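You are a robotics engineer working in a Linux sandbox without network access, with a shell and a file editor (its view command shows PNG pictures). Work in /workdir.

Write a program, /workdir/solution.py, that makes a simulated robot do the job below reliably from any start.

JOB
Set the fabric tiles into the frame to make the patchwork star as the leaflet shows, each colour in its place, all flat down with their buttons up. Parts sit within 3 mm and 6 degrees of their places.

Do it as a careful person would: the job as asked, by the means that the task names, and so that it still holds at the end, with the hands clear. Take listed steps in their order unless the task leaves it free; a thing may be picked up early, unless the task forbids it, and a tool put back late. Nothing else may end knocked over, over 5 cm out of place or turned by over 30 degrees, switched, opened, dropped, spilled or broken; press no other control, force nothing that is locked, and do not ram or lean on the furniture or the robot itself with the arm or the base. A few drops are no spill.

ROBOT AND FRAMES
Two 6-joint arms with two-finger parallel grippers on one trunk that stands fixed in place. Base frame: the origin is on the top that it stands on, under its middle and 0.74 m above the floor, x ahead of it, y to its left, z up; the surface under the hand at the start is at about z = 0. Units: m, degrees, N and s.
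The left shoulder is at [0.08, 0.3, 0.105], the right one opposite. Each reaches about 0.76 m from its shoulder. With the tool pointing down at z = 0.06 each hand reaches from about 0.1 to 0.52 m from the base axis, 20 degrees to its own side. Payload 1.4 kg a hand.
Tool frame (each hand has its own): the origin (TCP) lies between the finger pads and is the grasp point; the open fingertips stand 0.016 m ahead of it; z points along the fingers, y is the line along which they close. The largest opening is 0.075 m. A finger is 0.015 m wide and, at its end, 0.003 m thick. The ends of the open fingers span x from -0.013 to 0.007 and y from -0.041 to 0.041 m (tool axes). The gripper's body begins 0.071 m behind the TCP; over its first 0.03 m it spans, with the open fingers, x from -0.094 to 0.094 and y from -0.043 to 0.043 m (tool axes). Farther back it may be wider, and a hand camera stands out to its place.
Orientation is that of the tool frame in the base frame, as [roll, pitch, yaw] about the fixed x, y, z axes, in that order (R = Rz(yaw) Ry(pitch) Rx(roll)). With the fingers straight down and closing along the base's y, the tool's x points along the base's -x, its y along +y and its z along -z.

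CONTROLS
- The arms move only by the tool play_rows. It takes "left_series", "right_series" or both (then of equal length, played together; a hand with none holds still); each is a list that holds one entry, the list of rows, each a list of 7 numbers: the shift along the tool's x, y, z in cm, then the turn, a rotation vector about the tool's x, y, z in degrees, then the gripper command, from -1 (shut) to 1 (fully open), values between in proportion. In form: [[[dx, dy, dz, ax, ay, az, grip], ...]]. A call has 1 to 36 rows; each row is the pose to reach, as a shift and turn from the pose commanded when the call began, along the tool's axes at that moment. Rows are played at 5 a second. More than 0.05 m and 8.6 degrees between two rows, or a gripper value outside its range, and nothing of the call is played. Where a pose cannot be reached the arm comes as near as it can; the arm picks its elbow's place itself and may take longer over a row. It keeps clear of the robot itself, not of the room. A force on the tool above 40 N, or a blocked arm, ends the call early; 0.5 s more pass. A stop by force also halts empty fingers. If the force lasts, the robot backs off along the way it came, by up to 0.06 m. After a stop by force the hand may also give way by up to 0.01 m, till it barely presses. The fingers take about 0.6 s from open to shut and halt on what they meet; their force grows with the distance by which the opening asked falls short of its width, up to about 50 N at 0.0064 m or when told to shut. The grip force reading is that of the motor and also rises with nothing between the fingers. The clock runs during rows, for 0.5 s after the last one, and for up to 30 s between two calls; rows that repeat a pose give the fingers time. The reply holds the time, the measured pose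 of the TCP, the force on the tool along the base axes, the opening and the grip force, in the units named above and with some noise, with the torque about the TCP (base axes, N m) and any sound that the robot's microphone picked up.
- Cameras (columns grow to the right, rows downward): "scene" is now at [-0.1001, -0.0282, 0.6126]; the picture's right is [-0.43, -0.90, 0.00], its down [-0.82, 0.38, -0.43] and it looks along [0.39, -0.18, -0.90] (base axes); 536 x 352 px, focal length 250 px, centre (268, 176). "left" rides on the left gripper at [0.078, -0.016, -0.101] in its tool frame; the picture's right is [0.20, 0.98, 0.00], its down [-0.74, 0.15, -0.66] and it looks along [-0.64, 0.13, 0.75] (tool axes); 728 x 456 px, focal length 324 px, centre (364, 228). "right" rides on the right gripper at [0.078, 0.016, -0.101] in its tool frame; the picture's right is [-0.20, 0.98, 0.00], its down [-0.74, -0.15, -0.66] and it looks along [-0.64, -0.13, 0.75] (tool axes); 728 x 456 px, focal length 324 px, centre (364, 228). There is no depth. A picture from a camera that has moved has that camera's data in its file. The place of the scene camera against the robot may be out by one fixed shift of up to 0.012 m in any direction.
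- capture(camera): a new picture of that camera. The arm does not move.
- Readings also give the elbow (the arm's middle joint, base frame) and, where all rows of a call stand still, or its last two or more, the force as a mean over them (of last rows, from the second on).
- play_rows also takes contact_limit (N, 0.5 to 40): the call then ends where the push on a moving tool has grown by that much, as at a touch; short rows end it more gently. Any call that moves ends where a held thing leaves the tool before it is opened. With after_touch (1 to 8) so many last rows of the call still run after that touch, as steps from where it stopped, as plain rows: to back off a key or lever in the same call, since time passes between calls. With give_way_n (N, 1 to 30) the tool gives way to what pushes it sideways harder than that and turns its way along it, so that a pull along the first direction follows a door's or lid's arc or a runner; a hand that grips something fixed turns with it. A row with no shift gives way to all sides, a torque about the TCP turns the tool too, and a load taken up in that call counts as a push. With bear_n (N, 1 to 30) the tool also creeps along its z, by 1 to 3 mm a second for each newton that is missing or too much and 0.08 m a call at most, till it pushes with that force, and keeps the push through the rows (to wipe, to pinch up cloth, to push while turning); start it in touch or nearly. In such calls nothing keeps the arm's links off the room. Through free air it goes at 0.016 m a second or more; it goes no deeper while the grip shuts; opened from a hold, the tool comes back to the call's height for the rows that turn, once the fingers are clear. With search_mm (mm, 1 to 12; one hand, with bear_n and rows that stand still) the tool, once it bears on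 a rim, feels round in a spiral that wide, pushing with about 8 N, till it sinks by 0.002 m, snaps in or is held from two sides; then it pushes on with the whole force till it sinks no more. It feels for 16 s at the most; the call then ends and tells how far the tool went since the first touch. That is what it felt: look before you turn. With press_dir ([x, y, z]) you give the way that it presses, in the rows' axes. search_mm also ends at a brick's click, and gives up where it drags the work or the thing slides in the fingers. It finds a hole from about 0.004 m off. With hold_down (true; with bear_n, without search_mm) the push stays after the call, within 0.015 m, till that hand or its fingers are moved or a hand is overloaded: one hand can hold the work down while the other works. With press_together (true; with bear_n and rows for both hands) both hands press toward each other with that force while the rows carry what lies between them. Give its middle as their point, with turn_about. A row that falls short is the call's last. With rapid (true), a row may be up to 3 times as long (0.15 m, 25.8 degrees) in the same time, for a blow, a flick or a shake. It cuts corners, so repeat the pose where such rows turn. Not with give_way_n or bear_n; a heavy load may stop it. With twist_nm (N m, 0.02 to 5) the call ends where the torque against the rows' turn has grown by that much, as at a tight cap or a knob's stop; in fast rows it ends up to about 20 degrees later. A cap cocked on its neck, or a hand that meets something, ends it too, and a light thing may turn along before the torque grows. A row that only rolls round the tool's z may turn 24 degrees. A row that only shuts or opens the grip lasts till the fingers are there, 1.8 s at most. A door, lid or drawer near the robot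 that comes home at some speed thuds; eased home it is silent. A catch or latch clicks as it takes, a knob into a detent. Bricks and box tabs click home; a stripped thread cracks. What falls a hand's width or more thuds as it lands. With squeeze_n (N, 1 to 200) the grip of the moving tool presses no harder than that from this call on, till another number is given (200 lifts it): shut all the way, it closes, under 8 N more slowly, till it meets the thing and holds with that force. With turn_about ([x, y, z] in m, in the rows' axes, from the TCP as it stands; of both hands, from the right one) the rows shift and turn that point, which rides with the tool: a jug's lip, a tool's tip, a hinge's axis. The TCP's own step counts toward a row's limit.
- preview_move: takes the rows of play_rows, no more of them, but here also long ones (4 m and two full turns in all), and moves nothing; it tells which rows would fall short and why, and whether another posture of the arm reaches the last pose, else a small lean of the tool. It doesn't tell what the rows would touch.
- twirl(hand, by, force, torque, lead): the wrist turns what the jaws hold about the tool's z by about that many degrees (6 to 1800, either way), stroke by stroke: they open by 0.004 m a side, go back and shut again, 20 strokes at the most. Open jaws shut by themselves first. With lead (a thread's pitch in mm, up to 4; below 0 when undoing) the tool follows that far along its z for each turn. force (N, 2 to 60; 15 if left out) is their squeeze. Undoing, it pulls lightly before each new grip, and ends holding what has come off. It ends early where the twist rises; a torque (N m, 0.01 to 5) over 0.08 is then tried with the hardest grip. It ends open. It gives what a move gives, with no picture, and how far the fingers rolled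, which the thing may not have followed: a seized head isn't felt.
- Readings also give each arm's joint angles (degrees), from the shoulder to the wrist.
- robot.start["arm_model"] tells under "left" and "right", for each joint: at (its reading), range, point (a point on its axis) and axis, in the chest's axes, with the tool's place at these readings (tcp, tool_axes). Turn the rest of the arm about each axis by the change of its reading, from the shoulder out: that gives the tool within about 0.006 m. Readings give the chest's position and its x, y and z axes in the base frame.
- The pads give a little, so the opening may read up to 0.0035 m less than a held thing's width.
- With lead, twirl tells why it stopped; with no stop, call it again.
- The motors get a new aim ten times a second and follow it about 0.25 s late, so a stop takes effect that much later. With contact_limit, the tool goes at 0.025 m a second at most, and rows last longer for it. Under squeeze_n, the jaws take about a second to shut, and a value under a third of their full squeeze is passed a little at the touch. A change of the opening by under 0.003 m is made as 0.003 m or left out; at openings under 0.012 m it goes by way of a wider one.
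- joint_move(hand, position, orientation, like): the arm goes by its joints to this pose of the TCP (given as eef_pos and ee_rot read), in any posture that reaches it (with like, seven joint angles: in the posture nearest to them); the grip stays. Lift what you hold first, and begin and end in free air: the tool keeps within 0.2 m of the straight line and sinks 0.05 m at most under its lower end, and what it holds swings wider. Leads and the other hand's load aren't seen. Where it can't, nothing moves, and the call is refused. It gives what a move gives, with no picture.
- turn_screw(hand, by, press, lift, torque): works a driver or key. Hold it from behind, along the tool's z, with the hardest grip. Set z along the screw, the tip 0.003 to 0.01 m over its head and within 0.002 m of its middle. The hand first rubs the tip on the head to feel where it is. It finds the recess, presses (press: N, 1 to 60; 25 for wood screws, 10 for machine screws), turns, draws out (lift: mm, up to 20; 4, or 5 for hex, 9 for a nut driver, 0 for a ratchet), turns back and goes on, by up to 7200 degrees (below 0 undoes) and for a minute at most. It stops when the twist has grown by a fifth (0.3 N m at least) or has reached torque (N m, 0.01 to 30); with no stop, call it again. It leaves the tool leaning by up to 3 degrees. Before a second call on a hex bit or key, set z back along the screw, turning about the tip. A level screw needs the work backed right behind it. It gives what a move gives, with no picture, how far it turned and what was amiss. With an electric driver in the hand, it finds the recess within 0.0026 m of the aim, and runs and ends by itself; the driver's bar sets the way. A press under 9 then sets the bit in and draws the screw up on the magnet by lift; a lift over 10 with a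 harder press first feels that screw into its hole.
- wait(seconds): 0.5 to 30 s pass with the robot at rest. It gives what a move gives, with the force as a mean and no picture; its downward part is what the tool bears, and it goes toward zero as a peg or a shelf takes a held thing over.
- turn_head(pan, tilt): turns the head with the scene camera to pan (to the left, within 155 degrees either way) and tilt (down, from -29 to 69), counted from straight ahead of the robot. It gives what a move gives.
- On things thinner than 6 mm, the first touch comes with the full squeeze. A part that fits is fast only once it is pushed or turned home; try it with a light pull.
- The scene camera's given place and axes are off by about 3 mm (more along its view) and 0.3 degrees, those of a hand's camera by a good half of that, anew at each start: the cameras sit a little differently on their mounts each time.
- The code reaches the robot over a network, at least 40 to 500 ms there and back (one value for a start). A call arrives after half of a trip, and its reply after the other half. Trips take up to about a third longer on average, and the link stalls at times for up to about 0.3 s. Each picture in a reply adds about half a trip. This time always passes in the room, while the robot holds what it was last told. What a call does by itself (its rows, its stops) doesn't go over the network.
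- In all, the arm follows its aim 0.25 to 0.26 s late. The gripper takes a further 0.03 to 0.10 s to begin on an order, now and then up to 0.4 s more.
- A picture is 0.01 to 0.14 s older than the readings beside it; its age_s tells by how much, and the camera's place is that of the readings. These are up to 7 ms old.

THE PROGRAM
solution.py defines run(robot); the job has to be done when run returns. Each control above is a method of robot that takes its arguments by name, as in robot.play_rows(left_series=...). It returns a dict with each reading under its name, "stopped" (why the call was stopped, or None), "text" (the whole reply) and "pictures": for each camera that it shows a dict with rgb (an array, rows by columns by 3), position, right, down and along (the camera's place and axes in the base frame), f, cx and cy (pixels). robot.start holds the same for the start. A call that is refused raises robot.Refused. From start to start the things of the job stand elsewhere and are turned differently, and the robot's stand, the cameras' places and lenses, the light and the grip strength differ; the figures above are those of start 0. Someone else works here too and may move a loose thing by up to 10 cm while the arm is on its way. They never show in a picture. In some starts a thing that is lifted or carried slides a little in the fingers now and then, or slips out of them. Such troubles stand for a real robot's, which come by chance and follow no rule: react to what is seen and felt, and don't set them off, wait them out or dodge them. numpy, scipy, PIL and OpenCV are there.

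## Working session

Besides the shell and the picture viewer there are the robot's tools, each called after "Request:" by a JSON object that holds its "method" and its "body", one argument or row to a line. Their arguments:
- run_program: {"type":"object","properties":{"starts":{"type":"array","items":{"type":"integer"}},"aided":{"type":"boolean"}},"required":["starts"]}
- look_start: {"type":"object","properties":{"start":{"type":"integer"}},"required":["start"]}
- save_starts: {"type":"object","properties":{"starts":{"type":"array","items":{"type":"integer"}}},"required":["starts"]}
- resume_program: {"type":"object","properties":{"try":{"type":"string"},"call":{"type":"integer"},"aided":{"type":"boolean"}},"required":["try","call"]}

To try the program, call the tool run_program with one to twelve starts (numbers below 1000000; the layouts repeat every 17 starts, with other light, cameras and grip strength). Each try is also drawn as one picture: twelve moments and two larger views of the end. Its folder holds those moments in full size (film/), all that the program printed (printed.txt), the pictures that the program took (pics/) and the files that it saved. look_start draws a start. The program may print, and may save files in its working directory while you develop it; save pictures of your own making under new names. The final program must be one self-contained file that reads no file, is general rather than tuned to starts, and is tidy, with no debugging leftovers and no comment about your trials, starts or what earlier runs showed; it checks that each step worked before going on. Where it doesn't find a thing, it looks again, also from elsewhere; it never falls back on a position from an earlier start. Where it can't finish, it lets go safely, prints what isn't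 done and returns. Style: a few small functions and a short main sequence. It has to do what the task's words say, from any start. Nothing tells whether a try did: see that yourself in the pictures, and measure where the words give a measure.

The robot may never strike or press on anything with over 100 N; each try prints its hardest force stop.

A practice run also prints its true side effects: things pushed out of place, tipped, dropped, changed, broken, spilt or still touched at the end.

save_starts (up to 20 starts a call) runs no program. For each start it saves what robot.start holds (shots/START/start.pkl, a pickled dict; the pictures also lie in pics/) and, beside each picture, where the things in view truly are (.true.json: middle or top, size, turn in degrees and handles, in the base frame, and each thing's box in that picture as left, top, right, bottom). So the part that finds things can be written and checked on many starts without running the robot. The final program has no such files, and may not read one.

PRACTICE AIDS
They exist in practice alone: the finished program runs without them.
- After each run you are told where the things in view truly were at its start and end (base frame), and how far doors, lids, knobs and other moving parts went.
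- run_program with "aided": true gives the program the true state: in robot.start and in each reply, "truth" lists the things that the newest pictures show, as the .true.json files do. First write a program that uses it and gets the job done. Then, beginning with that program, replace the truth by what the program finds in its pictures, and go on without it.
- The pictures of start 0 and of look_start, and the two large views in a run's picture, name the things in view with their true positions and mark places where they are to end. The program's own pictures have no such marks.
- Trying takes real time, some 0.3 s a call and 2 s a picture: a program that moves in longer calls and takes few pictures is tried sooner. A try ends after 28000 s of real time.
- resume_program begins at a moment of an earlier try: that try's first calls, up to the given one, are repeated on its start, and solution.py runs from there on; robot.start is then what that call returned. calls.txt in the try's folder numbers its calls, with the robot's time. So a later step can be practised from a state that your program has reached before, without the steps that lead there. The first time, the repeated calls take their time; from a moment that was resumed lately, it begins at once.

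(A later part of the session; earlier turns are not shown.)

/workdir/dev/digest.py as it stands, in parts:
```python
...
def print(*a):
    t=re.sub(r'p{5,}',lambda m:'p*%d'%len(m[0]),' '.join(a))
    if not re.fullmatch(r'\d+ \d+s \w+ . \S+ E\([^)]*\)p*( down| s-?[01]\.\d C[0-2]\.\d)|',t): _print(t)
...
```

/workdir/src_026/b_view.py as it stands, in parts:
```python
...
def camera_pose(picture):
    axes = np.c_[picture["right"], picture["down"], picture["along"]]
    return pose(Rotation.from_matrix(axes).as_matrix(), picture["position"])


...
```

Request:
{"method": "run_program", "body": {
  "starts": [342,344,346,347,349,357,365,367,369,377,379,387]
}}

```text
start 342: the program ran to its end; ended at 1359 s after 697 calls; force stops 0; side effects: none; picture: runs/027_start342/film.png
truly, at the start (base frame, m): patchwork frame middle [0.296, -0.204, 0.009], turned -93.0 degrees; large square tile middle [0.445, 0.01, 0.02], turned -84.0 degrees; large triangle tile middle [0.499, 0.12, 0.02], turned -17.0 degrees; small triangle tile middle [0.317, 0.194, 0.02], turned -83.0 degrees; small triangle tile middle [0.243, 0.076, 0.02], turned 21.0 degrees; small square tile middle [0.344, -0.037, 0.02], turned -168.0 degrees; large triangle tile middle [0.389, 0.201, 0.02], turned -170.0 degrees; small triangle tile middle [0.209, -0.01, 0.02], turned 39.0 degrees; small triangle tile middle [0.162, 0.216, 0.012], turned 103.0 degrees; small square tile middle [0.117, 0.06, 0.012], turned -113.0 degrees; large triangle tile middle [0.453, -0.397, 0.02], turned -30.0 degrees; small triangle tile middle [0.317, -0.597, 0.02], turned -90.0 degrees; small square tile middle [0.35, -0.476, 0.02], turned 31.0 degrees; large triangle tile middle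 [0.45, -0.538, 0.02], turned -164.0 degrees; small triangle tile middle [0.167, -0.479, 0.012], turned -175.0 degrees; small triangle tile middle [0.085, -0.526, 0.012], turned -157.0 degrees
truly, at the end (base frame, m): patchwork frame middle [0.296, -0.204, 0.009], turned -93.0 degrees; large square tile middle [0.296, -0.204, 0.022], turned -3.0 degrees; large triangle tile middle [0.383, -0.207, 0.022], turned -47.0 degrees; small triangle tile middle [0.319, -0.27, 0.022], turned 177.0 degrees; small triangle tile middle [0.325, -0.139, 0.022], turned 88.0 degrees; small square tile middle [0.367, -0.137, 0.022], turned 178.0 degrees; large triangle tile middle [0.299, -0.116, 0.022], turned 43.0 degrees; small triangle tile middle [0.272, -0.136, 0.022], turned -3.0 degrees; small triangle tile middle [0.36, -0.231, 0.022], turned -3.0 degrees; small square tile middle [0.362, -0.276, 0.022], turned 178.0 degrees; large triangle tile middle [0.292, -0.291, 0.022], turned -137.0 degrees; small triangle tile middle [0.363, -0.18, 0.022], turned -91.0 degrees; small triangle tile middle [0.232, -0.176, 0.022], turned 178.0 degrees; small square tile middle [0.225, -0.269, 0.022], turned -2.0 degrees; large triangle tile middle [0.208, -0.2, 0.022], turned 133.0 degrees; small triangle tile middle [0.228, -0.227, 0.022], turned 87.0 degrees
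The yellow tile has slid in the fingers.
The star is complete.

start 344: the program ran to its end; ended at 1329 s after 697 calls; force stops 0; side effects: none; picture: runs/027_start344/film.png
truly, at the start (base frame, m): patchwork frame middle [0.319, 0.005, 0.009], turned -85.0 degrees; large square tile middle [0.415, 0.198, 0.02], turned 162.0 degrees; large triangle tile middle [0.499, 0.414, 0.02], turned -139.0 degrees; small triangle tile middle [0.317, 0.394, 0.02], turned -83.0 degrees; small triangle tile middle [0.266, 0.317, 0.02], turned 54.0 degrees; small square tile middle [0.325, 0.185, 0.02], turned -88.0 degrees; large triangle tile middle [0.409, 0.363, 0.02], turned 91.0 degrees; small triangle tile middle [0.224, 0.168, 0.02], turned -107.0 degrees; small square tile middle [0.191, 0.252, 0.017], turned 71.0 degrees; large triangle tile middle [0.481, -0.207, 0.02], turned -170.0 degrees; small triangle tile middle [0.156, -0.312, 0.012], turned -121.0 degrees; small square tile middle [0.383, -0.246, 0.02], turned -117.0 degrees; large triangle tile middle [0.358, -0.397, 0.02], turned 20.0 degrees; small triangle tile middle [0.296, -0.321, 0.02], turned -164.0 degrees; small triangle tile middle [0.143, -0.206, 0.012], turned 162.0 degrees; small square tile middle [0.282, -0.434, 0.02], turned 177.0 degrees
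truly, at the end (base frame, m): patchwork frame middle [0.319, 0.005, 0.009], turned -85.0 degrees; large square tile middle [0.319, 0.005, 0.022], turned 94.0 degrees; large triangle tile middle [0.326, -0.082, 0.022], turned -130.0 degrees; small triangle tile middle [0.288, 0.069, 0.022], turned 5.0 degrees; small triangle tile middle [0.34, 0.073, 0.022], turned 95.0 degrees; small square tile middle [0.245, 0.068, 0.022], turned -85.0 degrees; large triangle tile middle [0.313, 0.093, 0.022], turned 50.0 degrees; small triangle tile middle [0.383, 0.036, 0.022], turned -85.0 degrees; small triangle tile middle [0.387, -0.016, 0.022], turned 6.0 degrees; small square tile middle [0.383, 0.08, 0.022], turned 6.0 degrees; large triangle tile middle [0.232, -0.003, 0.022], turned 140.0 degrees; small triangle tile middle [0.255, -0.027, 0.022], turned 94.0 degrees; small triangle tile middle [0.299, -0.063, 0.022], turned -86.0 degrees; small square tile middle [0.255, -0.069, 0.022], turned -86.0 degrees; large triangle tile middle [0.406, 0.012, 0.022], turned -40.0 degrees; small triangle tile middle [0.35, -0.058, 0.022], turned -175.0 degrees
The teal tile has slid in the fingers.
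The star is complete.

start 346: the program ran to its end; ended at 1159 s after 675 calls; force stops 0; side effects: none; picture: runs/027_start346/film.png
truly, at the start (base frame, m): patchwork frame middle [0.286, -0.219, 0.009], turned -89.0 degrees; large square tile middle [0.445, 0.01, 0.02], turned -84.0 degrees; large triangle tile middle [0.521, 0.197, 0.02], turned -93.0 degrees; small triangle tile middle [0.257, -0.039, 0.02], turned 49.0 degrees; small triangle tile middle [0.295, 0.118, 0.02], turned -1.0 degrees; small square tile middle [0.341, -0.035, 0.02], turned -15.0 degrees; large triangle tile middle [0.402, 0.109, 0.02], turned 113.0 degrees; small triangle tile middle [0.093, -0.075, 0.012], turned -89.0 degrees; small triangle tile middle [0.158, 0.193, 0.012], turned -125.0 degrees; small square tile middle [0.106, 0.101, 0.012], turned 150.0 degrees; large triangle tile middle [0.408, -0.39, 0.02], turned 174.0 degrees; small triangle tile middle [0.185, -0.408, 0.016], turned -100.0 degrees; small triangle tile middle [0.295, -0.412, 0.02], turned 70.0 degrees; small square tile middle [0.433, -0.551, 0.02], turned -101.0 degrees; large triangle tile middle [0.454, -0.664, 0.016], turned -87.0 degrees; small triangle tile middle [0.248, -0.54, 0.02], turned 13.0 degrees
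truly, at the end (base frame, m): patchwork frame middle [0.286, -0.219, 0.009], turned -89.0 degrees; large square tile middle [0.286, -0.219, 0.022], turned -179.0 degrees; large triangle tile middle [0.287, -0.307, 0.022], turned -134.0 degrees; small triangle tile middle [0.26, -0.154, 0.022], turned 1.0 degrees; small triangle tile middle [0.312, -0.152, 0.022], turned 91.0 degrees; small square tile middle [0.353, -0.149, 0.022], turned 1.0 degrees; large triangle tile middle [0.284, -0.131, 0.022], turned 46.0 degrees; small triangle tile middle [0.313, -0.285, 0.022], turned -180.0 degrees; small triangle tile middle [0.261, -0.286, 0.022], turned -89.0 degrees; small square tile middle [0.356, -0.287, 0.022], turned 2.0 degrees; large triangle tile middle [0.374, -0.218, 0.022], turned -44.0 degrees; small triangle tile middle [0.351, -0.193, 0.022], turned -89.0 degrees; small triangle tile middle [0.22, -0.195, 0.022], turned -179.0 degrees; small square tile middle [0.216, -0.151, 0.022], turned 0.0 degrees; large triangle tile middle [0.198, -0.221, 0.022], turned 136.0 degrees; small triangle tile middle [0.221, -0.246, 0.022], turned 91.0 degrees
A cream tile needs another try: the fingers hold only the button's rim
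The star is complete.

start 347: the program ran to its end; ended at 1324 s after 779 calls; force stops 1, the hardest at 40 N; side effects: none; picture: runs/027_start347/film.png
truly, at the start (base frame, m): patchwork frame middle [0.369, 0.084, 0.009], turned 4.0 degrees; large square tile middle [0.431, 0.268, 0.02], turned 96.0 degrees; large triangle tile middle [0.514, 0.406, 0.022], turned 157.0 degrees; small triangle tile middle [0.293, 0.379, 0.02], turned 89.0 degrees; small square tile middle [0.24, 0.544, 0.017], turned 81.0 degrees; large triangle tile middle [0.482, 0.531, 0.02], turned -36.0 degrees; small triangle tile middle [0.248, 0.262, 0.02], turned 36.0 degrees; small triangle tile middle [0.14, 0.225, 0.012], turned 157.0 degrees; large triangle tile middle [0.427, -0.084, 0.02], turned -165.0 degrees; small triangle tile middle [0.299, -0.141, 0.02], turned 144.0 degrees; small triangle tile middle [0.259, -0.308, 0.02], turned 69.0 degrees; small square tile middle [0.346, -0.349, 0.018], turned 128.0 degrees; large triangle tile middle [0.474, -0.37, 0.011], turned -125.0 degrees; small triangle tile middle [0.239, -0.149, 0.02], turned -171.0 degrees; small triangle tile middle [0.201, -0.076, 0.02], turned 157.0 degrees; small square tile middle [0.189, -0.281, 0.017], turned -73.0 degrees
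truly, at the end (base frame, m): patchwork frame middle [0.369, 0.084, 0.009], turned 4.0 degrees; large square tile middle [0.369, 0.084, 0.022], turned 94.0 degrees; large triangle tile middle [0.282, 0.078, 0.022], turned 139.0 degrees; small triangle tile middle [0.4, 0.02, 0.022], turned -175.0 degrees; small triangle tile middle [0.437, 0.063, 0.022], turned 4.0 degrees; small square tile middle [0.432, 0.157, 0.022], turned 5.0 degrees; large triangle tile middle [0.456, 0.091, 0.022], turned -41.0 degrees; small triangle tile middle [0.306, 0.054, 0.022], turned 94.0 degrees; small triangle tile middle [0.302, 0.105, 0.022], turned -176.0 degrees; small square tile middle [0.295, 0.148, 0.022], turned 95.0 degrees; large triangle tile middle [0.375, -0.003, 0.022], turned -131.0 degrees; small triangle tile middle [0.433, 0.114, 0.022], turned -85.0 degrees; small triangle tile middle [0.348, 0.016, 0.022], turned -86.0 degrees; small square tile middle [0.305, 0.01, 0.022], turned -175.0 degrees; large triangle tile middle [0.362, 0.171, 0.022], turned 50.0 degrees; small triangle tile middle [0.339, 0.147, 0.022], turned 5.0 degrees
A teal tile needs another try: stopped in row 3 (right hand): the force on the tool passed its limit at 40 N (the readings are from after the stop); the commanded pose is now the measured one
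The teal tile has slid in the fingers.
The star is complete.

start 349: the program ran to its end; ended at 1446 s after 857 calls; force stops 0; side effects: none; picture: runs/027_start349/film.png
truly, at the start (base frame, m): patchwork frame middle [0.261, -0.201, 0.009], turned -100.0 degrees; large square tile middle [0.445, 0.01, 0.02], turned -84.0 degrees; large triangle tile middle [0.524, 0.111, 0.019], turned 44.0 degrees; small triangle tile middle [0.305, 0.03, 0.02], turned 72.0 degrees; small triangle tile middle [0.285, 0.101, 0.02], turned -93.0 degrees; small square tile middle [0.51, 0.235, 0.019], turned -125.0 degrees; large triangle tile middle [0.397, 0.129, 0.02], turned -126.0 degrees; small triangle tile middle [0.232, -0.032, 0.02], turned 24.0 degrees; small triangle tile middle [0.19, 0.172, 0.016], turned 167.0 degrees; small square tile middle [0.129, 0.069, 0.012], turned 130.0 degrees; large triangle tile middle [0.424, -0.379, 0.02], turned 138.0 degrees; small triangle tile middle [0.304, -0.392, 0.02], turned -85.0 degrees; small triangle tile middle [0.256, -0.599, 0.02], turned 105.0 degrees; small square tile middle [0.386, -0.59, 0.02], turned -153.0 degrees; large triangle tile middle [0.333, -0.478, 0.02], turned -171.0 degrees; small square tile middle [0.116, -0.462, 0.012], turned 94.0 degrees
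truly, at the end (base frame, m): patchwork frame middle [0.331, -0.201, 0.009], turned -101.0 degrees; large square tile middle [0.33, -0.201, 0.022], turned -11.0 degrees; large triangle tile middle [0.416, -0.217, 0.022], turned -56.0 degrees; small triangle tile middle [0.318, -0.131, 0.022], turned -13.0 degrees; small triangle tile middle [0.292, -0.261, 0.022], turned -100.0 degrees; small square tile middle [0.277, -0.12, 0.022], turned 169.0 degrees; large triangle tile middle [0.347, -0.114, 0.022], turned 34.0 degrees; small triangle tile middle [0.401, -0.188, 0.022], turned -100.0 degrees; small triangle tile middle [0.271, -0.163, 0.022], turned 169.0 degrees; small square tile middle [0.385, -0.281, 0.022], turned 79.0 degrees; large triangle tile middle [0.314, -0.287, 0.022], turned -145.0 degrees; small triangle tile middle [0.261, -0.214, 0.022], turned 80.0 degrees; small triangle tile middle [0.368, -0.141, 0.022], turned 79.0 degrees; small square tile middle [0.411, -0.146, 0.022], turned -101.0 degrees; large triangle tile middle [0.245, -0.184, 0.022], turned 124.0 degrees; small triangle tile middle [0.344, -0.27, 0.022], turned 170.0 degrees
A yellow tile doesn't lie flat in its place and will be set again.
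The cream tile has slid in the fingers.
The cream tile has slid in the fingers.
Something is in the way of the cream tile.
The blue tile has slid in the fingers.
A yellow tile doesn't lie flat in its place and will be set again.
The star is complete.

start 357: the program ran to its end; ended at 1097 s after 655 calls; force stops 0; side effects: none; picture: runs/027_start357/film.png
truly, at the start (base frame, m): patchwork frame middle [0.371, -0.202, 0.009], turned 90.0 degrees; large square tile middle [0.424, -0.018, 0.02], turned -43.0 degrees; large triangle tile middle [0.524, 0.193, 0.019], turned 20.0 degrees; small triangle tile middle [0.111, 0.168, 0.012], turned 82.0 degrees; small triangle tile middle [0.308, 0.058, 0.02], turned 121.0 degrees; small square tile middle [0.316, -0.052, 0.02], turned -91.0 degrees; large triangle tile middle [0.427, 0.225, 0.02], turned 80.0 degrees; small triangle tile middle [0.173, -0.066, 0.012], turned 73.0 degrees; small triangle tile middle [0.119, 0.023, 0.012], turned -150.0 degrees; small square tile middle [0.24, 0.085, 0.02], turned -85.0 degrees; large triangle tile middle [0.419, -0.377, 0.02], turned 164.0 degrees; small triangle tile middle [0.304, -0.435, 0.02], turned 145.0 degrees; small triangle tile middle [0.231, -0.611, 0.02], turned -120.0 degrees; small square tile middle [0.411, -0.645, 0.019], turned -163.0 degrees; large triangle tile middle [0.316, -0.516, 0.02], turned 143.0 degrees; small triangle tile middle [0.051, -0.538, 0.012], turned -161.0 degrees
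truly, at the end (base frame, m): patchwork frame middle [0.371, -0.202, 0.009], turned 90.0 degrees; large square tile middle [0.371, -0.202, 0.022], turned -89.0 degrees; large triangle tile middle [0.458, -0.201, 0.022], turned -44.0 degrees; small triangle tile middle [0.345, -0.136, 0.022], turned 0.0 degrees; small triangle tile middle [0.396, -0.136, 0.022], turned 91.0 degrees; small square tile middle [0.302, -0.133, 0.022], turned -89.0 degrees; large triangle tile middle [0.371, -0.114, 0.022], turned 45.0 degrees; small triangle tile middle [0.437, -0.176, 0.022], turned -90.0 degrees; small triangle tile middle [0.305, -0.176, 0.022], turned -179.0 degrees; small square tile middle [0.441, -0.27, 0.022], turned -89.0 degrees; large triangle tile middle [0.371, -0.289, 0.022], turned -134.0 degrees; small triangle tile middle [0.398, -0.267, 0.022], turned -180.0 degrees; small triangle tile middle [0.346, -0.267, 0.022], turned -90.0 degrees; small square tile middle [0.44, -0.132, 0.022], turned -90.0 degrees; large triangle tile middle [0.284, -0.202, 0.022], turned 135.0 degrees; small triangle tile middle [0.305, -0.228, 0.022], turned 91.0 degrees
The star is complete.

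start 365: the program ran to its end; ended at 1284 s after 771 calls; force stops 0; side effects: none; picture: runs/027_start365/film.png
truly, at the start (base frame, m): patchwork frame middle [0.327, -0.225, 0.009], turned -87.0 degrees; large square tile middle [0.445, 0.01, 0.02], turned -84.0 degrees; large triangle tile middle [0.47, 0.117, 0.02], turned 1.0 degrees; small triangle tile middle [0.297, 0.154, 0.02], turned -134.0 degrees; small triangle tile middle [0.3, 0.043, 0.02], turned -50.0 degrees; small square tile middle [0.325, -0.015, 0.02], turned -88.0 degrees; large triangle tile middle [0.389, 0.131, 0.02], turned 30.0 degrees; small triangle tile middle [0.175, -0.07, 0.016], turned -84.0 degrees; small triangle tile middle [0.207, 0.192, 0.02], turned 78.0 degrees; small square tile middle [0.201, 0.089, 0.02], turned 97.0 degrees; large triangle tile middle [0.474, -0.385, 0.02], turned -11.0 degrees; small triangle tile middle [0.135, -0.594, 0.012], turned -169.0 degrees; small square tile middle [0.348, -0.49, 0.02], turned -119.0 degrees; large triangle tile middle [0.428, -0.568, 0.02], turned -71.0 degrees; small triangle tile middle [0.241, -0.477, 0.02], turned 27.0 degrees; small triangle tile middle [0.267, -0.402, 0.02], turned 23.0 degrees
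truly, at the end (base frame, m): patchwork frame middle [0.327, -0.225, 0.009], turned -87.0 degrees; large square tile middle [0.327, -0.226, 0.022], turned 3.0 degrees; large triangle tile middle [0.321, -0.137, 0.022], turned 48.0 degrees; small triangle tile middle [0.356, -0.289, 0.022], turned -178.0 degrees; small triangle tile middle [0.304, -0.292, 0.022], turned -87.0 degrees; small square tile middle [0.399, -0.29, 0.022], turned -176.0 degrees; large triangle tile middle [0.415, -0.22, 0.022], turned -41.0 degrees; small triangle tile middle [0.262, -0.254, 0.022], turned 94.0 degrees; small triangle tile middle [0.394, -0.247, 0.022], turned 4.0 degrees; small square tile middle [0.392, -0.152, 0.022], turned 93.0 degrees; large triangle tile middle [0.331, -0.312, 0.022], turned -131.0 degrees; small triangle tile middle [0.391, -0.196, 0.022], turned -87.0 degrees; small triangle tile middle [0.35, -0.157, 0.022], turned 93.0 degrees; small square tile middle [0.262, -0.297, 0.022], turned -87.0 degrees; large triangle tile middle [0.239, -0.23, 0.022], turned 139.0 degrees; small triangle tile middle [0.298, -0.16, 0.022], turned 3.0 degrees
The star is complete.

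start 367: the program ran to its end; ended at 1384 s after 705 calls; force stops 0; side effects: none; picture: runs/027_start367/film.png
truly, at the start (base frame, m): patchwork frame middle [0.27, 0.104, 0.009], turned 91.0 degrees; large square tile middle [0.455, 0.286, 0.02], turned 166.0 degrees; large triangle tile middle [0.506, 0.45, 0.02], turned 58.0 degrees; small triangle tile middle [0.185, 0.452, 0.016], turned -177.0 degrees; small triangle tile middle [0.316, 0.388, 0.02], turned -96.0 degrees; small square tile middle [0.335, 0.278, 0.02], turned 84.0 degrees; large triangle tile middle [0.4, 0.445, 0.02], turned 16.0 degrees; small triangle tile middle [0.195, 0.322, 0.018], turned -3.0 degrees; small triangle tile middle [0.26, 0.505, 0.02], turned -36.0 degrees; small square tile middle [0.22, 0.385, 0.02], turned 64.0 degrees; large triangle tile middle [0.475, -0.033, 0.017], turned 7.0 degrees; small triangle tile middle [0.16, -0.048, 0.012], turned -91.0 degrees; small triangle tile middle [0.317, -0.297, 0.02], turned -90.0 degrees; small square tile middle [0.423, -0.176, 0.02], turned -72.0 degrees; large triangle tile middle [0.483, -0.3, 0.02], turned 68.0 degrees; small triangle tile middle [0.176, -0.231, 0.012], turned -14.0 degrees
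truly, at the end (base frame, m): patchwork frame middle [0.27, 0.104, 0.009], turned 91.0 degrees; large square tile middle [0.27, 0.104, 0.022], turned 92.0 degrees; large triangle tile middle [0.268, 0.192, 0.022], turned 47.0 degrees; small triangle tile middle [0.297, 0.039, 0.022], turned -179.0 degrees; small triangle tile middle [0.294, 0.171, 0.022], turned 92.0 degrees; small square tile middle [0.338, 0.175, 0.022], turned 92.0 degrees; large triangle tile middle [0.182, 0.103, 0.022], turned 137.0 degrees; small triangle tile middle [0.336, 0.132, 0.022], turned -88.0 degrees; small triangle tile middle [0.203, 0.129, 0.022], turned -180.0 degrees; small square tile middle [0.34, 0.037, 0.022], turned 1.0 degrees; large triangle tile middle [0.358, 0.107, 0.022], turned -43.0 degrees; small triangle tile middle [0.244, 0.17, 0.022], turned 2.0 degrees; small triangle tile middle [0.337, 0.08, 0.022], turned 2.0 degrees; small square tile middle [0.203, 0.034, 0.022], turned -89.0 degrees; large triangle tile middle [0.273, 0.017, 0.022], turned -134.0 degrees; small triangle tile middle [0.204, 0.076, 0.022], turned 91.0 degrees
A teal tile needs another try: a pose was out of reach
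A teal tile needs another try: the fingers hold only the button's rim
A teal tile needs another try: the fingers hold only the button's rim
The yellow tile has slid in the fingers.
The yellow tile has slid in the fingers.
The cream tile has slid in the fingers.
The star is complete.

start 369: the program ran to its end; ended at 1309 s after 785 calls; force stops 1, the hardest at 40 N; side effects: none; picture: runs/027_start369/film.png
truly, at the start (base frame, m): patchwork frame middle [0.271, -0.219, 0.009], turned 87.0 degrees; large square tile middle [0.462, -0.032, 0.02], turned 165.0 degrees; large triangle tile middle [0.484, 0.214, 0.02], turned 92.0 degrees; small triangle tile middle [0.317, 0.194, 0.02], turned -83.0 degrees; small triangle tile middle [0.307, 0.135, 0.02], turned 59.0 degrees; small square tile middle [0.428, 0.07, 0.02], turned 64.0 degrees; large triangle tile middle [0.409, 0.188, 0.02], turned 107.0 degrees; small triangle tile middle [0.141, -0.007, 0.012], turned -167.0 degrees; small triangle tile middle [0.195, 0.204, 0.018], turned -153.0 degrees; small square tile middle [0.194, 0.079, 0.018], turned -62.0 degrees; large triangle tile middle [0.454, -0.321, 0.017], turned 114.0 degrees; small triangle tile middle [0.294, -0.639, 0.02], turned -156.0 degrees; small triangle tile middle [0.11, -0.561, 0.012], turned 156.0 degrees; small square tile middle [0.389, -0.524, 0.02], turned 117.0 degrees; large triangle tile middle [0.46, -0.614, 0.02], turned 160.0 degrees; small triangle tile middle [0.202, -0.478, 0.02], turned 176.0 degrees
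truly, at the end (base frame, m): patchwork frame middle [0.271, -0.219, 0.009], turned 87.0 degrees; large square tile middle [0.27, -0.219, 0.022], turned 177.0 degrees; large triangle tile middle [0.357, -0.224, 0.022], turned -48.0 degrees; small triangle tile middle [0.204, -0.242, 0.022], turned 89.0 degrees; small triangle tile middle [0.335, -0.248, 0.022], turned -2.0 degrees; small square tile middle [0.343, -0.154, 0.022], turned 87.0 degrees; large triangle tile middle [0.276, -0.132, 0.022], turned 42.0 degrees; small triangle tile middle [0.293, -0.286, 0.022], turned 177.0 degrees; small triangle tile middle [0.3, -0.155, 0.022], turned 87.0 degrees; small square tile middle [0.335, -0.291, 0.022], turned -93.0 degrees; large triangle tile middle [0.265, -0.307, 0.022], turned -138.0 degrees; small triangle tile middle [0.337, -0.197, 0.022], turned -93.0 degrees; small triangle tile middle [0.241, -0.285, 0.022], turned -92.0 degrees; small square tile middle [0.206, -0.146, 0.022], turned 177.0 degrees; large triangle tile middle [0.183, -0.215, 0.022], turned 132.0 degrees; small triangle tile middle [0.248, -0.152, 0.022], turned -2.0 degrees
A blue tile needs another try: stopped in row 12 (right hand): the force on the tool passed its limit at 40 N (the readings are from after the stop); the commanded pose is now the measured one
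The star is complete.

start 377: the program ran to its end; ended at 1110 s after 658 calls; force stops 0; side effects: none; picture: runs/027_start377/film.png
truly, at the start (base frame, m): patchwork frame middle [0.323, 0.1, 0.009], turned 82.0 degrees; large square tile middle [0.445, 0.31, 0.02], turned -84.0 degrees; large triangle tile middle [0.515, 0.447, 0.022], turned 173.0 degrees; small triangle tile middle [0.091, 0.456, 0.012], turned -112.0 degrees; small triangle tile middle [0.298, 0.436, 0.02], turned 37.0 degrees; small square tile middle [0.321, 0.322, 0.02], turned -77.0 degrees; large triangle tile middle [0.427, 0.49, 0.02], turned -13.0 degrees; small triangle tile middle [0.158, 0.224, 0.012], turned 135.0 degrees; small triangle tile middle [0.258, 0.516, 0.02], turned 110.0 degrees; small square tile middle [0.216, 0.365, 0.02], turned -81.0 degrees; large triangle tile middle [0.429, -0.085, 0.02], turned -53.0 degrees; small triangle tile middle [0.317, -0.086, 0.02], turned -84.0 degrees; small triangle tile middle [0.317, -0.297, 0.02], turned -90.0 degrees; small square tile middle [0.348, -0.162, 0.02], turned 67.0 degrees; large triangle tile middle [0.474, -0.339, 0.022], turned 73.0 degrees; small triangle tile middle [0.184, -0.25, 0.015], turned 99.0 degrees
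truly, at the end (base frame, m): patchwork frame middle [0.323, 0.1, 0.009], turned 82.0 degrees; large square tile middle [0.323, 0.1, 0.022], turned -98.0 degrees; large triangle tile middle [0.335, 0.187, 0.022], turned 37.0 degrees; small triangle tile middle [0.34, 0.031, 0.022], turned 172.0 degrees; small triangle tile middle [0.262, 0.134, 0.022], turned 172.0 degrees; small square tile middle [0.401, 0.158, 0.022], turned -97.0 degrees; large triangle tile middle [0.41, 0.088, 0.022], turned -53.0 degrees; small triangle tile middle [0.307, 0.168, 0.022], turned -8.0 degrees; small triangle tile middle [0.385, 0.066, 0.022], turned -8.0 degrees; small square tile middle [0.265, 0.178, 0.022], turned 172.0 degrees; large triangle tile middle [0.236, 0.113, 0.022], turned 127.0 degrees; small triangle tile middle [0.392, 0.116, 0.022], turned -97.0 degrees; small triangle tile middle [0.289, 0.038, 0.022], turned -98.0 degrees; small square tile middle [0.245, 0.042, 0.022], turned 82.0 degrees; large triangle tile middle [0.311, 0.013, 0.022], turned -143.0 degrees; small triangle tile middle [0.254, 0.083, 0.022], turned 83.0 degrees
The star is complete.

start 379: the program ran to its end; ended at 1466 s after 842 calls; force stops 0; side effects: none; picture: runs/027_start379/film.png
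truly, at the start (base frame, m): patchwork frame middle [0.363, 0.001, 0.009], turned -3.0 degrees; large square tile middle [0.445, 0.21, 0.02], turned -84.0 degrees; large triangle tile middle [0.541, 0.318, 0.014], turned -32.0 degrees; small triangle tile middle [0.317, 0.394, 0.02], turned -83.0 degrees; small triangle tile middle [0.298, 0.279, 0.02], turned 108.0 degrees; small square tile middle [0.325, 0.185, 0.02], turned -88.0 degrees; large triangle tile middle [0.368, 0.319, 0.02], turned 167.0 degrees; small triangle tile middle [0.245, 0.361, 0.02], turned -47.0 degrees; small triangle tile middle [0.132, 0.109, 0.012], turned 123.0 degrees; small square tile middle [0.148, 0.29, 0.012], turned -41.0 degrees; large triangle tile middle [0.361, -0.208, 0.02], turned 159.0 degrees; small triangle tile middle [0.067, -0.149, 0.012], turned 81.0 degrees; small square tile middle [0.305, -0.445, 0.019], turned -165.0 degrees; large triangle tile middle [0.493, -0.388, 0.02], turned -179.0 degrees; small triangle tile middle [0.278, -0.31, 0.02], turned -116.0 degrees; small triangle tile middle [0.283, -0.154, 0.02], turned 47.0 degrees
truly, at the end (base frame, m): patchwork frame middle [0.363, 0.001, 0.009], turned -3.0 degrees; large square tile middle [0.363, 0.002, 0.022], turned -93.0 degrees; large triangle tile middle [0.452, -0.003, 0.022], turned -48.0 degrees; small triangle tile middle [0.296, -0.021, 0.022], turned 88.0 degrees; small triangle tile middle [0.393, 0.067, 0.022], turned 88.0 degrees; small square tile middle [0.298, 0.074, 0.022], turned -92.0 degrees; large triangle tile middle [0.276, 0.006, 0.022], turned 132.0 degrees; small triangle tile middle [0.34, 0.068, 0.022], turned -3.0 degrees; small triangle tile middle [0.299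, 0.031, 0.022], turned 178.0 degrees; small square tile middle [0.291, -0.064, 0.022], turned 88.0 degrees; large triangle tile middle [0.368, 0.089, 0.022], turned 43.0 degrees; small triangle tile middle [0.431, 0.024, 0.022], turned -92.0 degrees; small triangle tile middle [0.428, -0.027, 0.022], turned -3.0 degrees; small square tile middle [0.428, -0.071, 0.022], turned 178.0 degrees; large triangle tile middle [0.358, -0.086, 0.022], turned -138.0 degrees; small triangle tile middle [0.385, -0.066, 0.022], turned 177.0 degrees
A cream tile needs another try: the fingers hold only the button's rim
A blue tile needs another try: the frame isn't where it was
The star is complete.

start 387: the program ran to its end; ended at 1090 s after 664 calls; force stops 0; side effects: none; picture: runs/027_start387/film.png
truly, at the start (base frame, m): patchwork frame middle [0.355, -0.018, 0.009], turned -6.0 degrees; large square tile middle [0.419, 0.183, 0.02], turned -162.0 degrees; large triangle tile middle [0.386, 0.409, 0.02], turned -173.0 degrees; small triangle tile middle [0.243, 0.267, 0.02], turned 74.0 degrees; small square tile middle [0.437, 0.329, 0.02], turned 171.0 degrees; large triangle tile middle [0.52, 0.277, 0.019], turned 175.0 degrees; small triangle tile middle [0.178, 0.23, 0.012], turned -57.0 degrees; small triangle tile middle [0.128, 0.146, 0.012], turned -141.0 degrees; small square tile middle [0.193, 0.333, 0.018], turned 0.0 degrees; large triangle tile middle [0.419, -0.218, 0.02], turned 159.0 degrees; small triangle tile middle [0.232, -0.201, 0.02], turned -41.0 degrees; small triangle tile middle [0.283, -0.383, 0.02], turned 106.0 degrees; small square tile middle [0.335, -0.29, 0.02], turned -91.0 degrees; large triangle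 tile middle [0.451, -0.345, 0.02], turned -47.0 degrees; small triangle tile middle [0.178, -0.313, 0.016], turned 40.0 degrees; small triangle tile middle [0.175, -0.124, 0.012], turned -71.0 degrees
truly, at the end (base frame, m): patchwork frame middle [0.355, -0.018, 0.009], turned -5.0 degrees; large square tile middle [0.355, -0.018, 0.022], turned 175.0 degrees; large triangle tile middle [0.363, 0.069, 0.022], turned 39.0 degrees; small triangle tile middle [0.374, -0.087, 0.022], turned 174.0 degrees; small triangle tile middle [0.388, 0.045, 0.022], turned 85.0 degrees; small square tile middle [0.292, 0.057, 0.022], turned 85.0 degrees; large triangle tile middle [0.268, -0.01, 0.022], turned 130.0 degrees; small triangle tile middle [0.423, 0.002, 0.022], turned -94.0 degrees; small triangle tile middle [0.292, 0.015, 0.022], turned 175.0 degrees; small square tile middle [0.43, 0.044, 0.022], turned 175.0 degrees; large triangle tile middle [0.442, -0.027, 0.022], turned -50.0 degrees; small triangle tile middle [0.288, -0.037, 0.022], turned 84.0 degrees; small triangle tile middle [0.418, -0.05, 0.022], turned -5.0 degrees; small square tile middle [0.28, -0.08, 0.022], turned -5.0 degrees; large triangle tile middle [0.346, -0.105, 0.022], turned -140.0 degrees; small triangle tile middle [0.335, 0.051, 0.022], turned -6.0 degrees
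The star is complete.
```

```bash
cd /workdir; cat > dev/endviews.py <<'E'
import sys,glob,json,re,os,numpy as np,cv2
run=sys.argv[1]; FR=eval(sys.argv[2])
rows=[]
for s,(x,y) in FR.items():
    d=glob.glob(f'/workdir/runs/{run}_start{s}')[0]
    fs=sorted(glob.glob(d+'/pics/*.png'),key=lambda f:int(os.path.basename(f).split('_')[0]))
    js=[json.load(open(f[:-4]+'.json')) for f in fs]
    hi=[k for k in range(len(fs)) if js[k]['position'][2]>0.212 and 'scene' not in fs[k]][-3:]
    print(s,len(fs),[len(fs)-k for k in hi])
    row=[]
    for k in (hi[0],hi[2]):
        j=js[k]; im=cv2.imread(fs[k])
        R=np.c_[j['right'],j['down'],j['along']]; p=np.array(j['position'])
        P=np.array([[x+0.125*a,y+0.125*b,0.017] for a in(-1,1) for b in (-1,1)])
        L=(P-p)@R; px=L[:,:2]/L[:,2:]*j['f']+[j['cx'],j['cy']]
        c=(px.min(0)+px.max(0))/2; w,h=440,290
        x0=int(np.clip(c[0]-w/2,0,im.shape[1]-w)); y0=int(np.clip(c[1]-h/2,0,im.shape[0]-h))
        t=cv2.resize(im[y0:y0+h,x0:x0+w],None,fx=1.1,fy=1.1,interpolation=cv2.INTER_CUBIC)
        cv2.putText(t,f'{s} {os.path.basename(fs[k])}',(5,310),0,0.6,(0,255,0),2); row.append(t)
    rows.append(np.hstack(row))
rows=[np.hstack(rows[k:k+2]) for k in range(0,12,2)]
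for k in range(2): cv2.imwrite(f'/workdir/v/end{run}_{k}.png',np.vstack(rows[3*k:3*k+3]))
E
python3 dev/endviews.py 027 "{342:(0.296,-0.204),344:(0.319,0.005),346:(0.286,-0.219),347:(0.369,0.084),349:(0.331,-0.201),357:(0.371,-0.202),365:(0.327,-0.225),367:(0.27,0.104),369:(0.271,-0.219),377:(0.323,0.1),379:(0.363,0.001),387:(0.355,-0.018)}"; grep -n turn_head runs/027_start349/calls.txt runs/027_start379/calls.txt; ls runs/027_start349/pics/*.png | xargs -n1 basename | head -16 | tr '\n' ' '; echo; ls runs/027_start349/pics/*scene.png | xargs -n1 basename| tr '\n' ' '; echo; ls runs/027_start347/pics/*scene.png | xargs -n1 basename| tr '\n' ' '; echo;  ls runs/027_start369/pics/*scene.png | xargs -n1 basename| tr '\n' ' '
```

```text
342 187 [5, 4, 3]
344 195 [5, 4, 3]
346 182 [3, 2, 1]
347 216 [3, 2, 1]
349 246 [3, 2, 1]
357 183 [3, 2, 1]
365 211 [3, 2, 1]
367 194 [5, 4, 3]
369 208 [3, 2, 1]
377 186 [3, 2, 1]
379 228 [3, 2, 1]
387 180 [3, 2, 1]
runs/027_start349/calls.txt:1:1 1.4 s turn_head
runs/027_start349/calls.txt:7:7 12.7 s turn_head
runs/027_start349/calls.txt:49:49 75.9 s turn_head
runs/027_start349/calls.txt:53:53 81.2 s turn_head
runs/027_start349/calls.txt:57:57 87.6 s turn_head
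runs/027_start379/calls.txt:1:1 1.1 s turn_head
runs/027_start379/calls.txt:7:7 12.3 s turn_head
runs/027_start379/calls.txt:766:766 1340.7 s turn_head
runs/027_start379/calls.txt:768:768 1342.8 s turn_head
000_left.png 000_right.png 000_scene.png 007_scene.png 012_right.png 015_right.png 019_right.png 023_right.png 026_right.png 033_left.png 036_left.png 040_left.png 043_left.png 047_left.png 052_left.png 058_right.png 
000_scene.png 007_scene.png 068_scene.png 136_scene.png 171_scene.png 315_scene.png 370_scene.png 487_scene.png 509_scene.png 593_scene.png 706_scene.png 863_scene.png 
000_scene.png 007_scene.png 088_scene.png 123_scene.png 178_scene.png 303_scene.png 454_scene.png 502_scene.png 525_scene.png 614_scene.png 689_scene.png 
000_scene.png 007_scene.png 077_scene.png 112_scene.png 262_scene.png 303_scene.png 338_scene.png 462_scene.png 501_scene.png 565_scene.png 670_scene.png 733_scene.png xargs: basename: terminated by signal 13
```

View /workdir/v/end027_0.png

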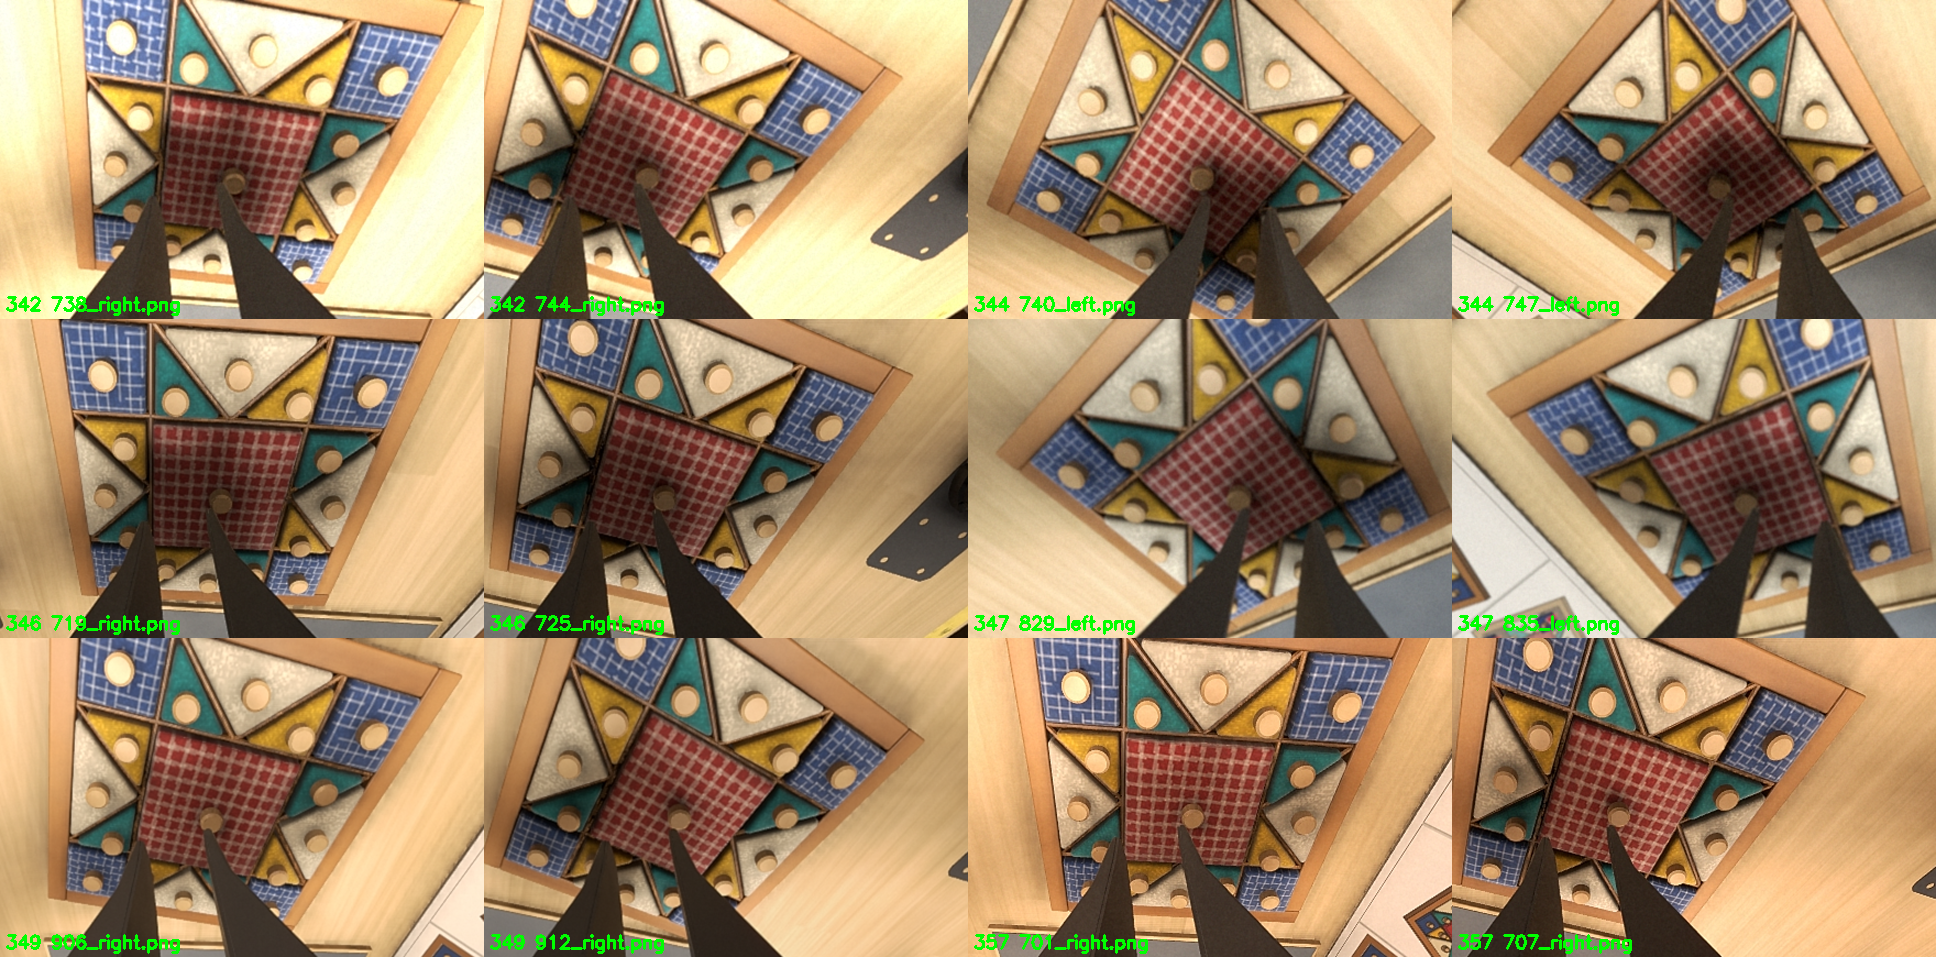

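View /workdir/v/end027_1.png

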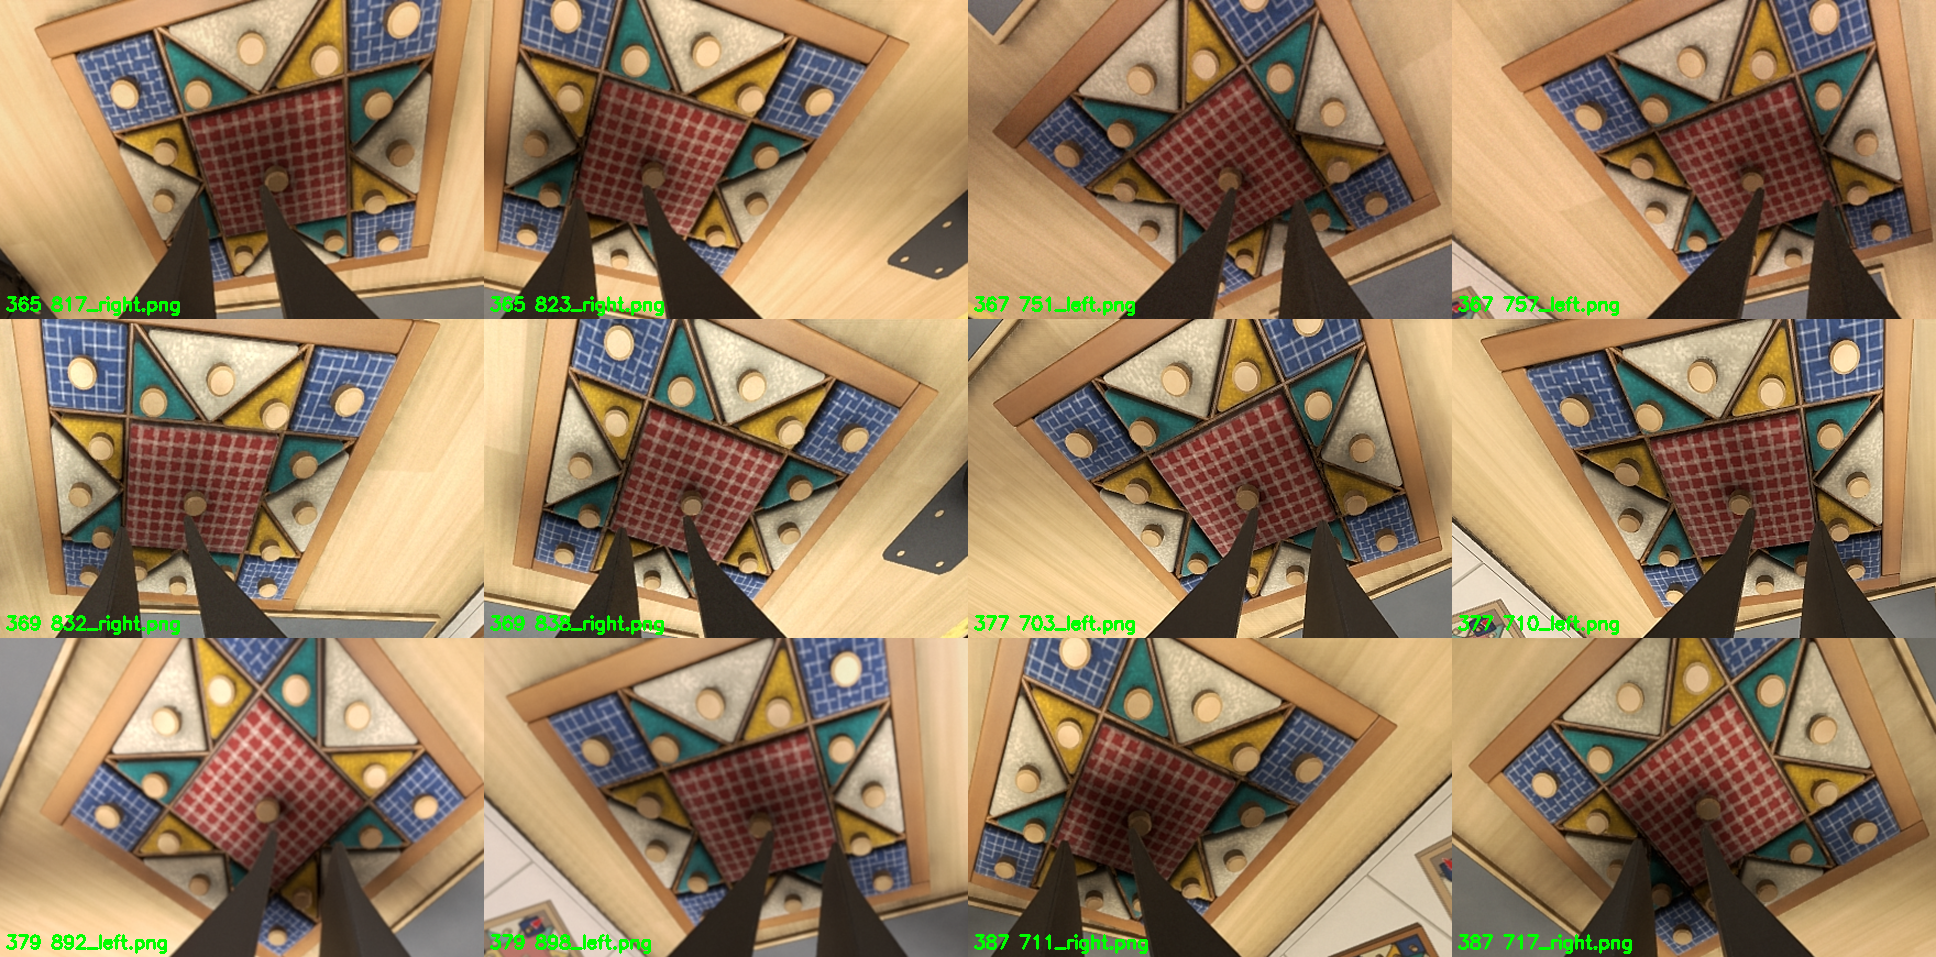

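```bash
cd /workdir && cat > dev/strip.py <<'E'
import sys,glob,os,json,numpy as np,cv2
out,cols,w=sys.argv[1],int(sys.argv[2]),int(sys.argv[3]); ims=[]
for spec in sys.argv[4:]:
    run,a,b=spec.split(':')
    for f in sorted(glob.glob(f'/workdir/runs/{run}/pics/*.png'),key=lambda f:int(os.path.basename(f).split('_')[0])):
        n=int(os.path.basename(f).split('_')[0])
        if int(a)<=n<=int(b):
            t=cv2.resize(cv2.imread(f),(w,int(w*456/728)),interpolation=cv2.INTER_AREA)
            cv2.putText(t,run[-3:]+' '+os.path.basename(f)[:-4],(4,t.shape[0]-6),0,0.5,(0,255,0),1); ims.append(t)
while len(ims)%cols: ims.append(0*ims[0])
cv2.imwrite(f'/workdir/v/{out}.png',np.vstack([np.hstack(ims[k:k+cols]) for k in range(0,len(ims),cols)])); print(len(ims))
E
python3 dev/strip.py s349 5 330 027_start349:7:68; python3 dev/strip.py s347 7 260 027_start347:123:200; sed -n 44,58p runs/027_start349/calls.txt | tr '\n' ';'
```

```text
15
21
44 70.1 s play_rows;45 71.0 s joint_move;46 71.2 s preview_move;47 74.1 s play_rows;48 74.3 s capture;49 75.9 s turn_head;50 76.0 s preview_move;51 79.3 s play_rows;52 79.5 s capture;53 81.2 s turn_head;54 84.7 s play_rows;55 85.5 s joint_move;56 85.7 s capture;57 87.6 s turn_head;58 87.8 s preview_move;
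```

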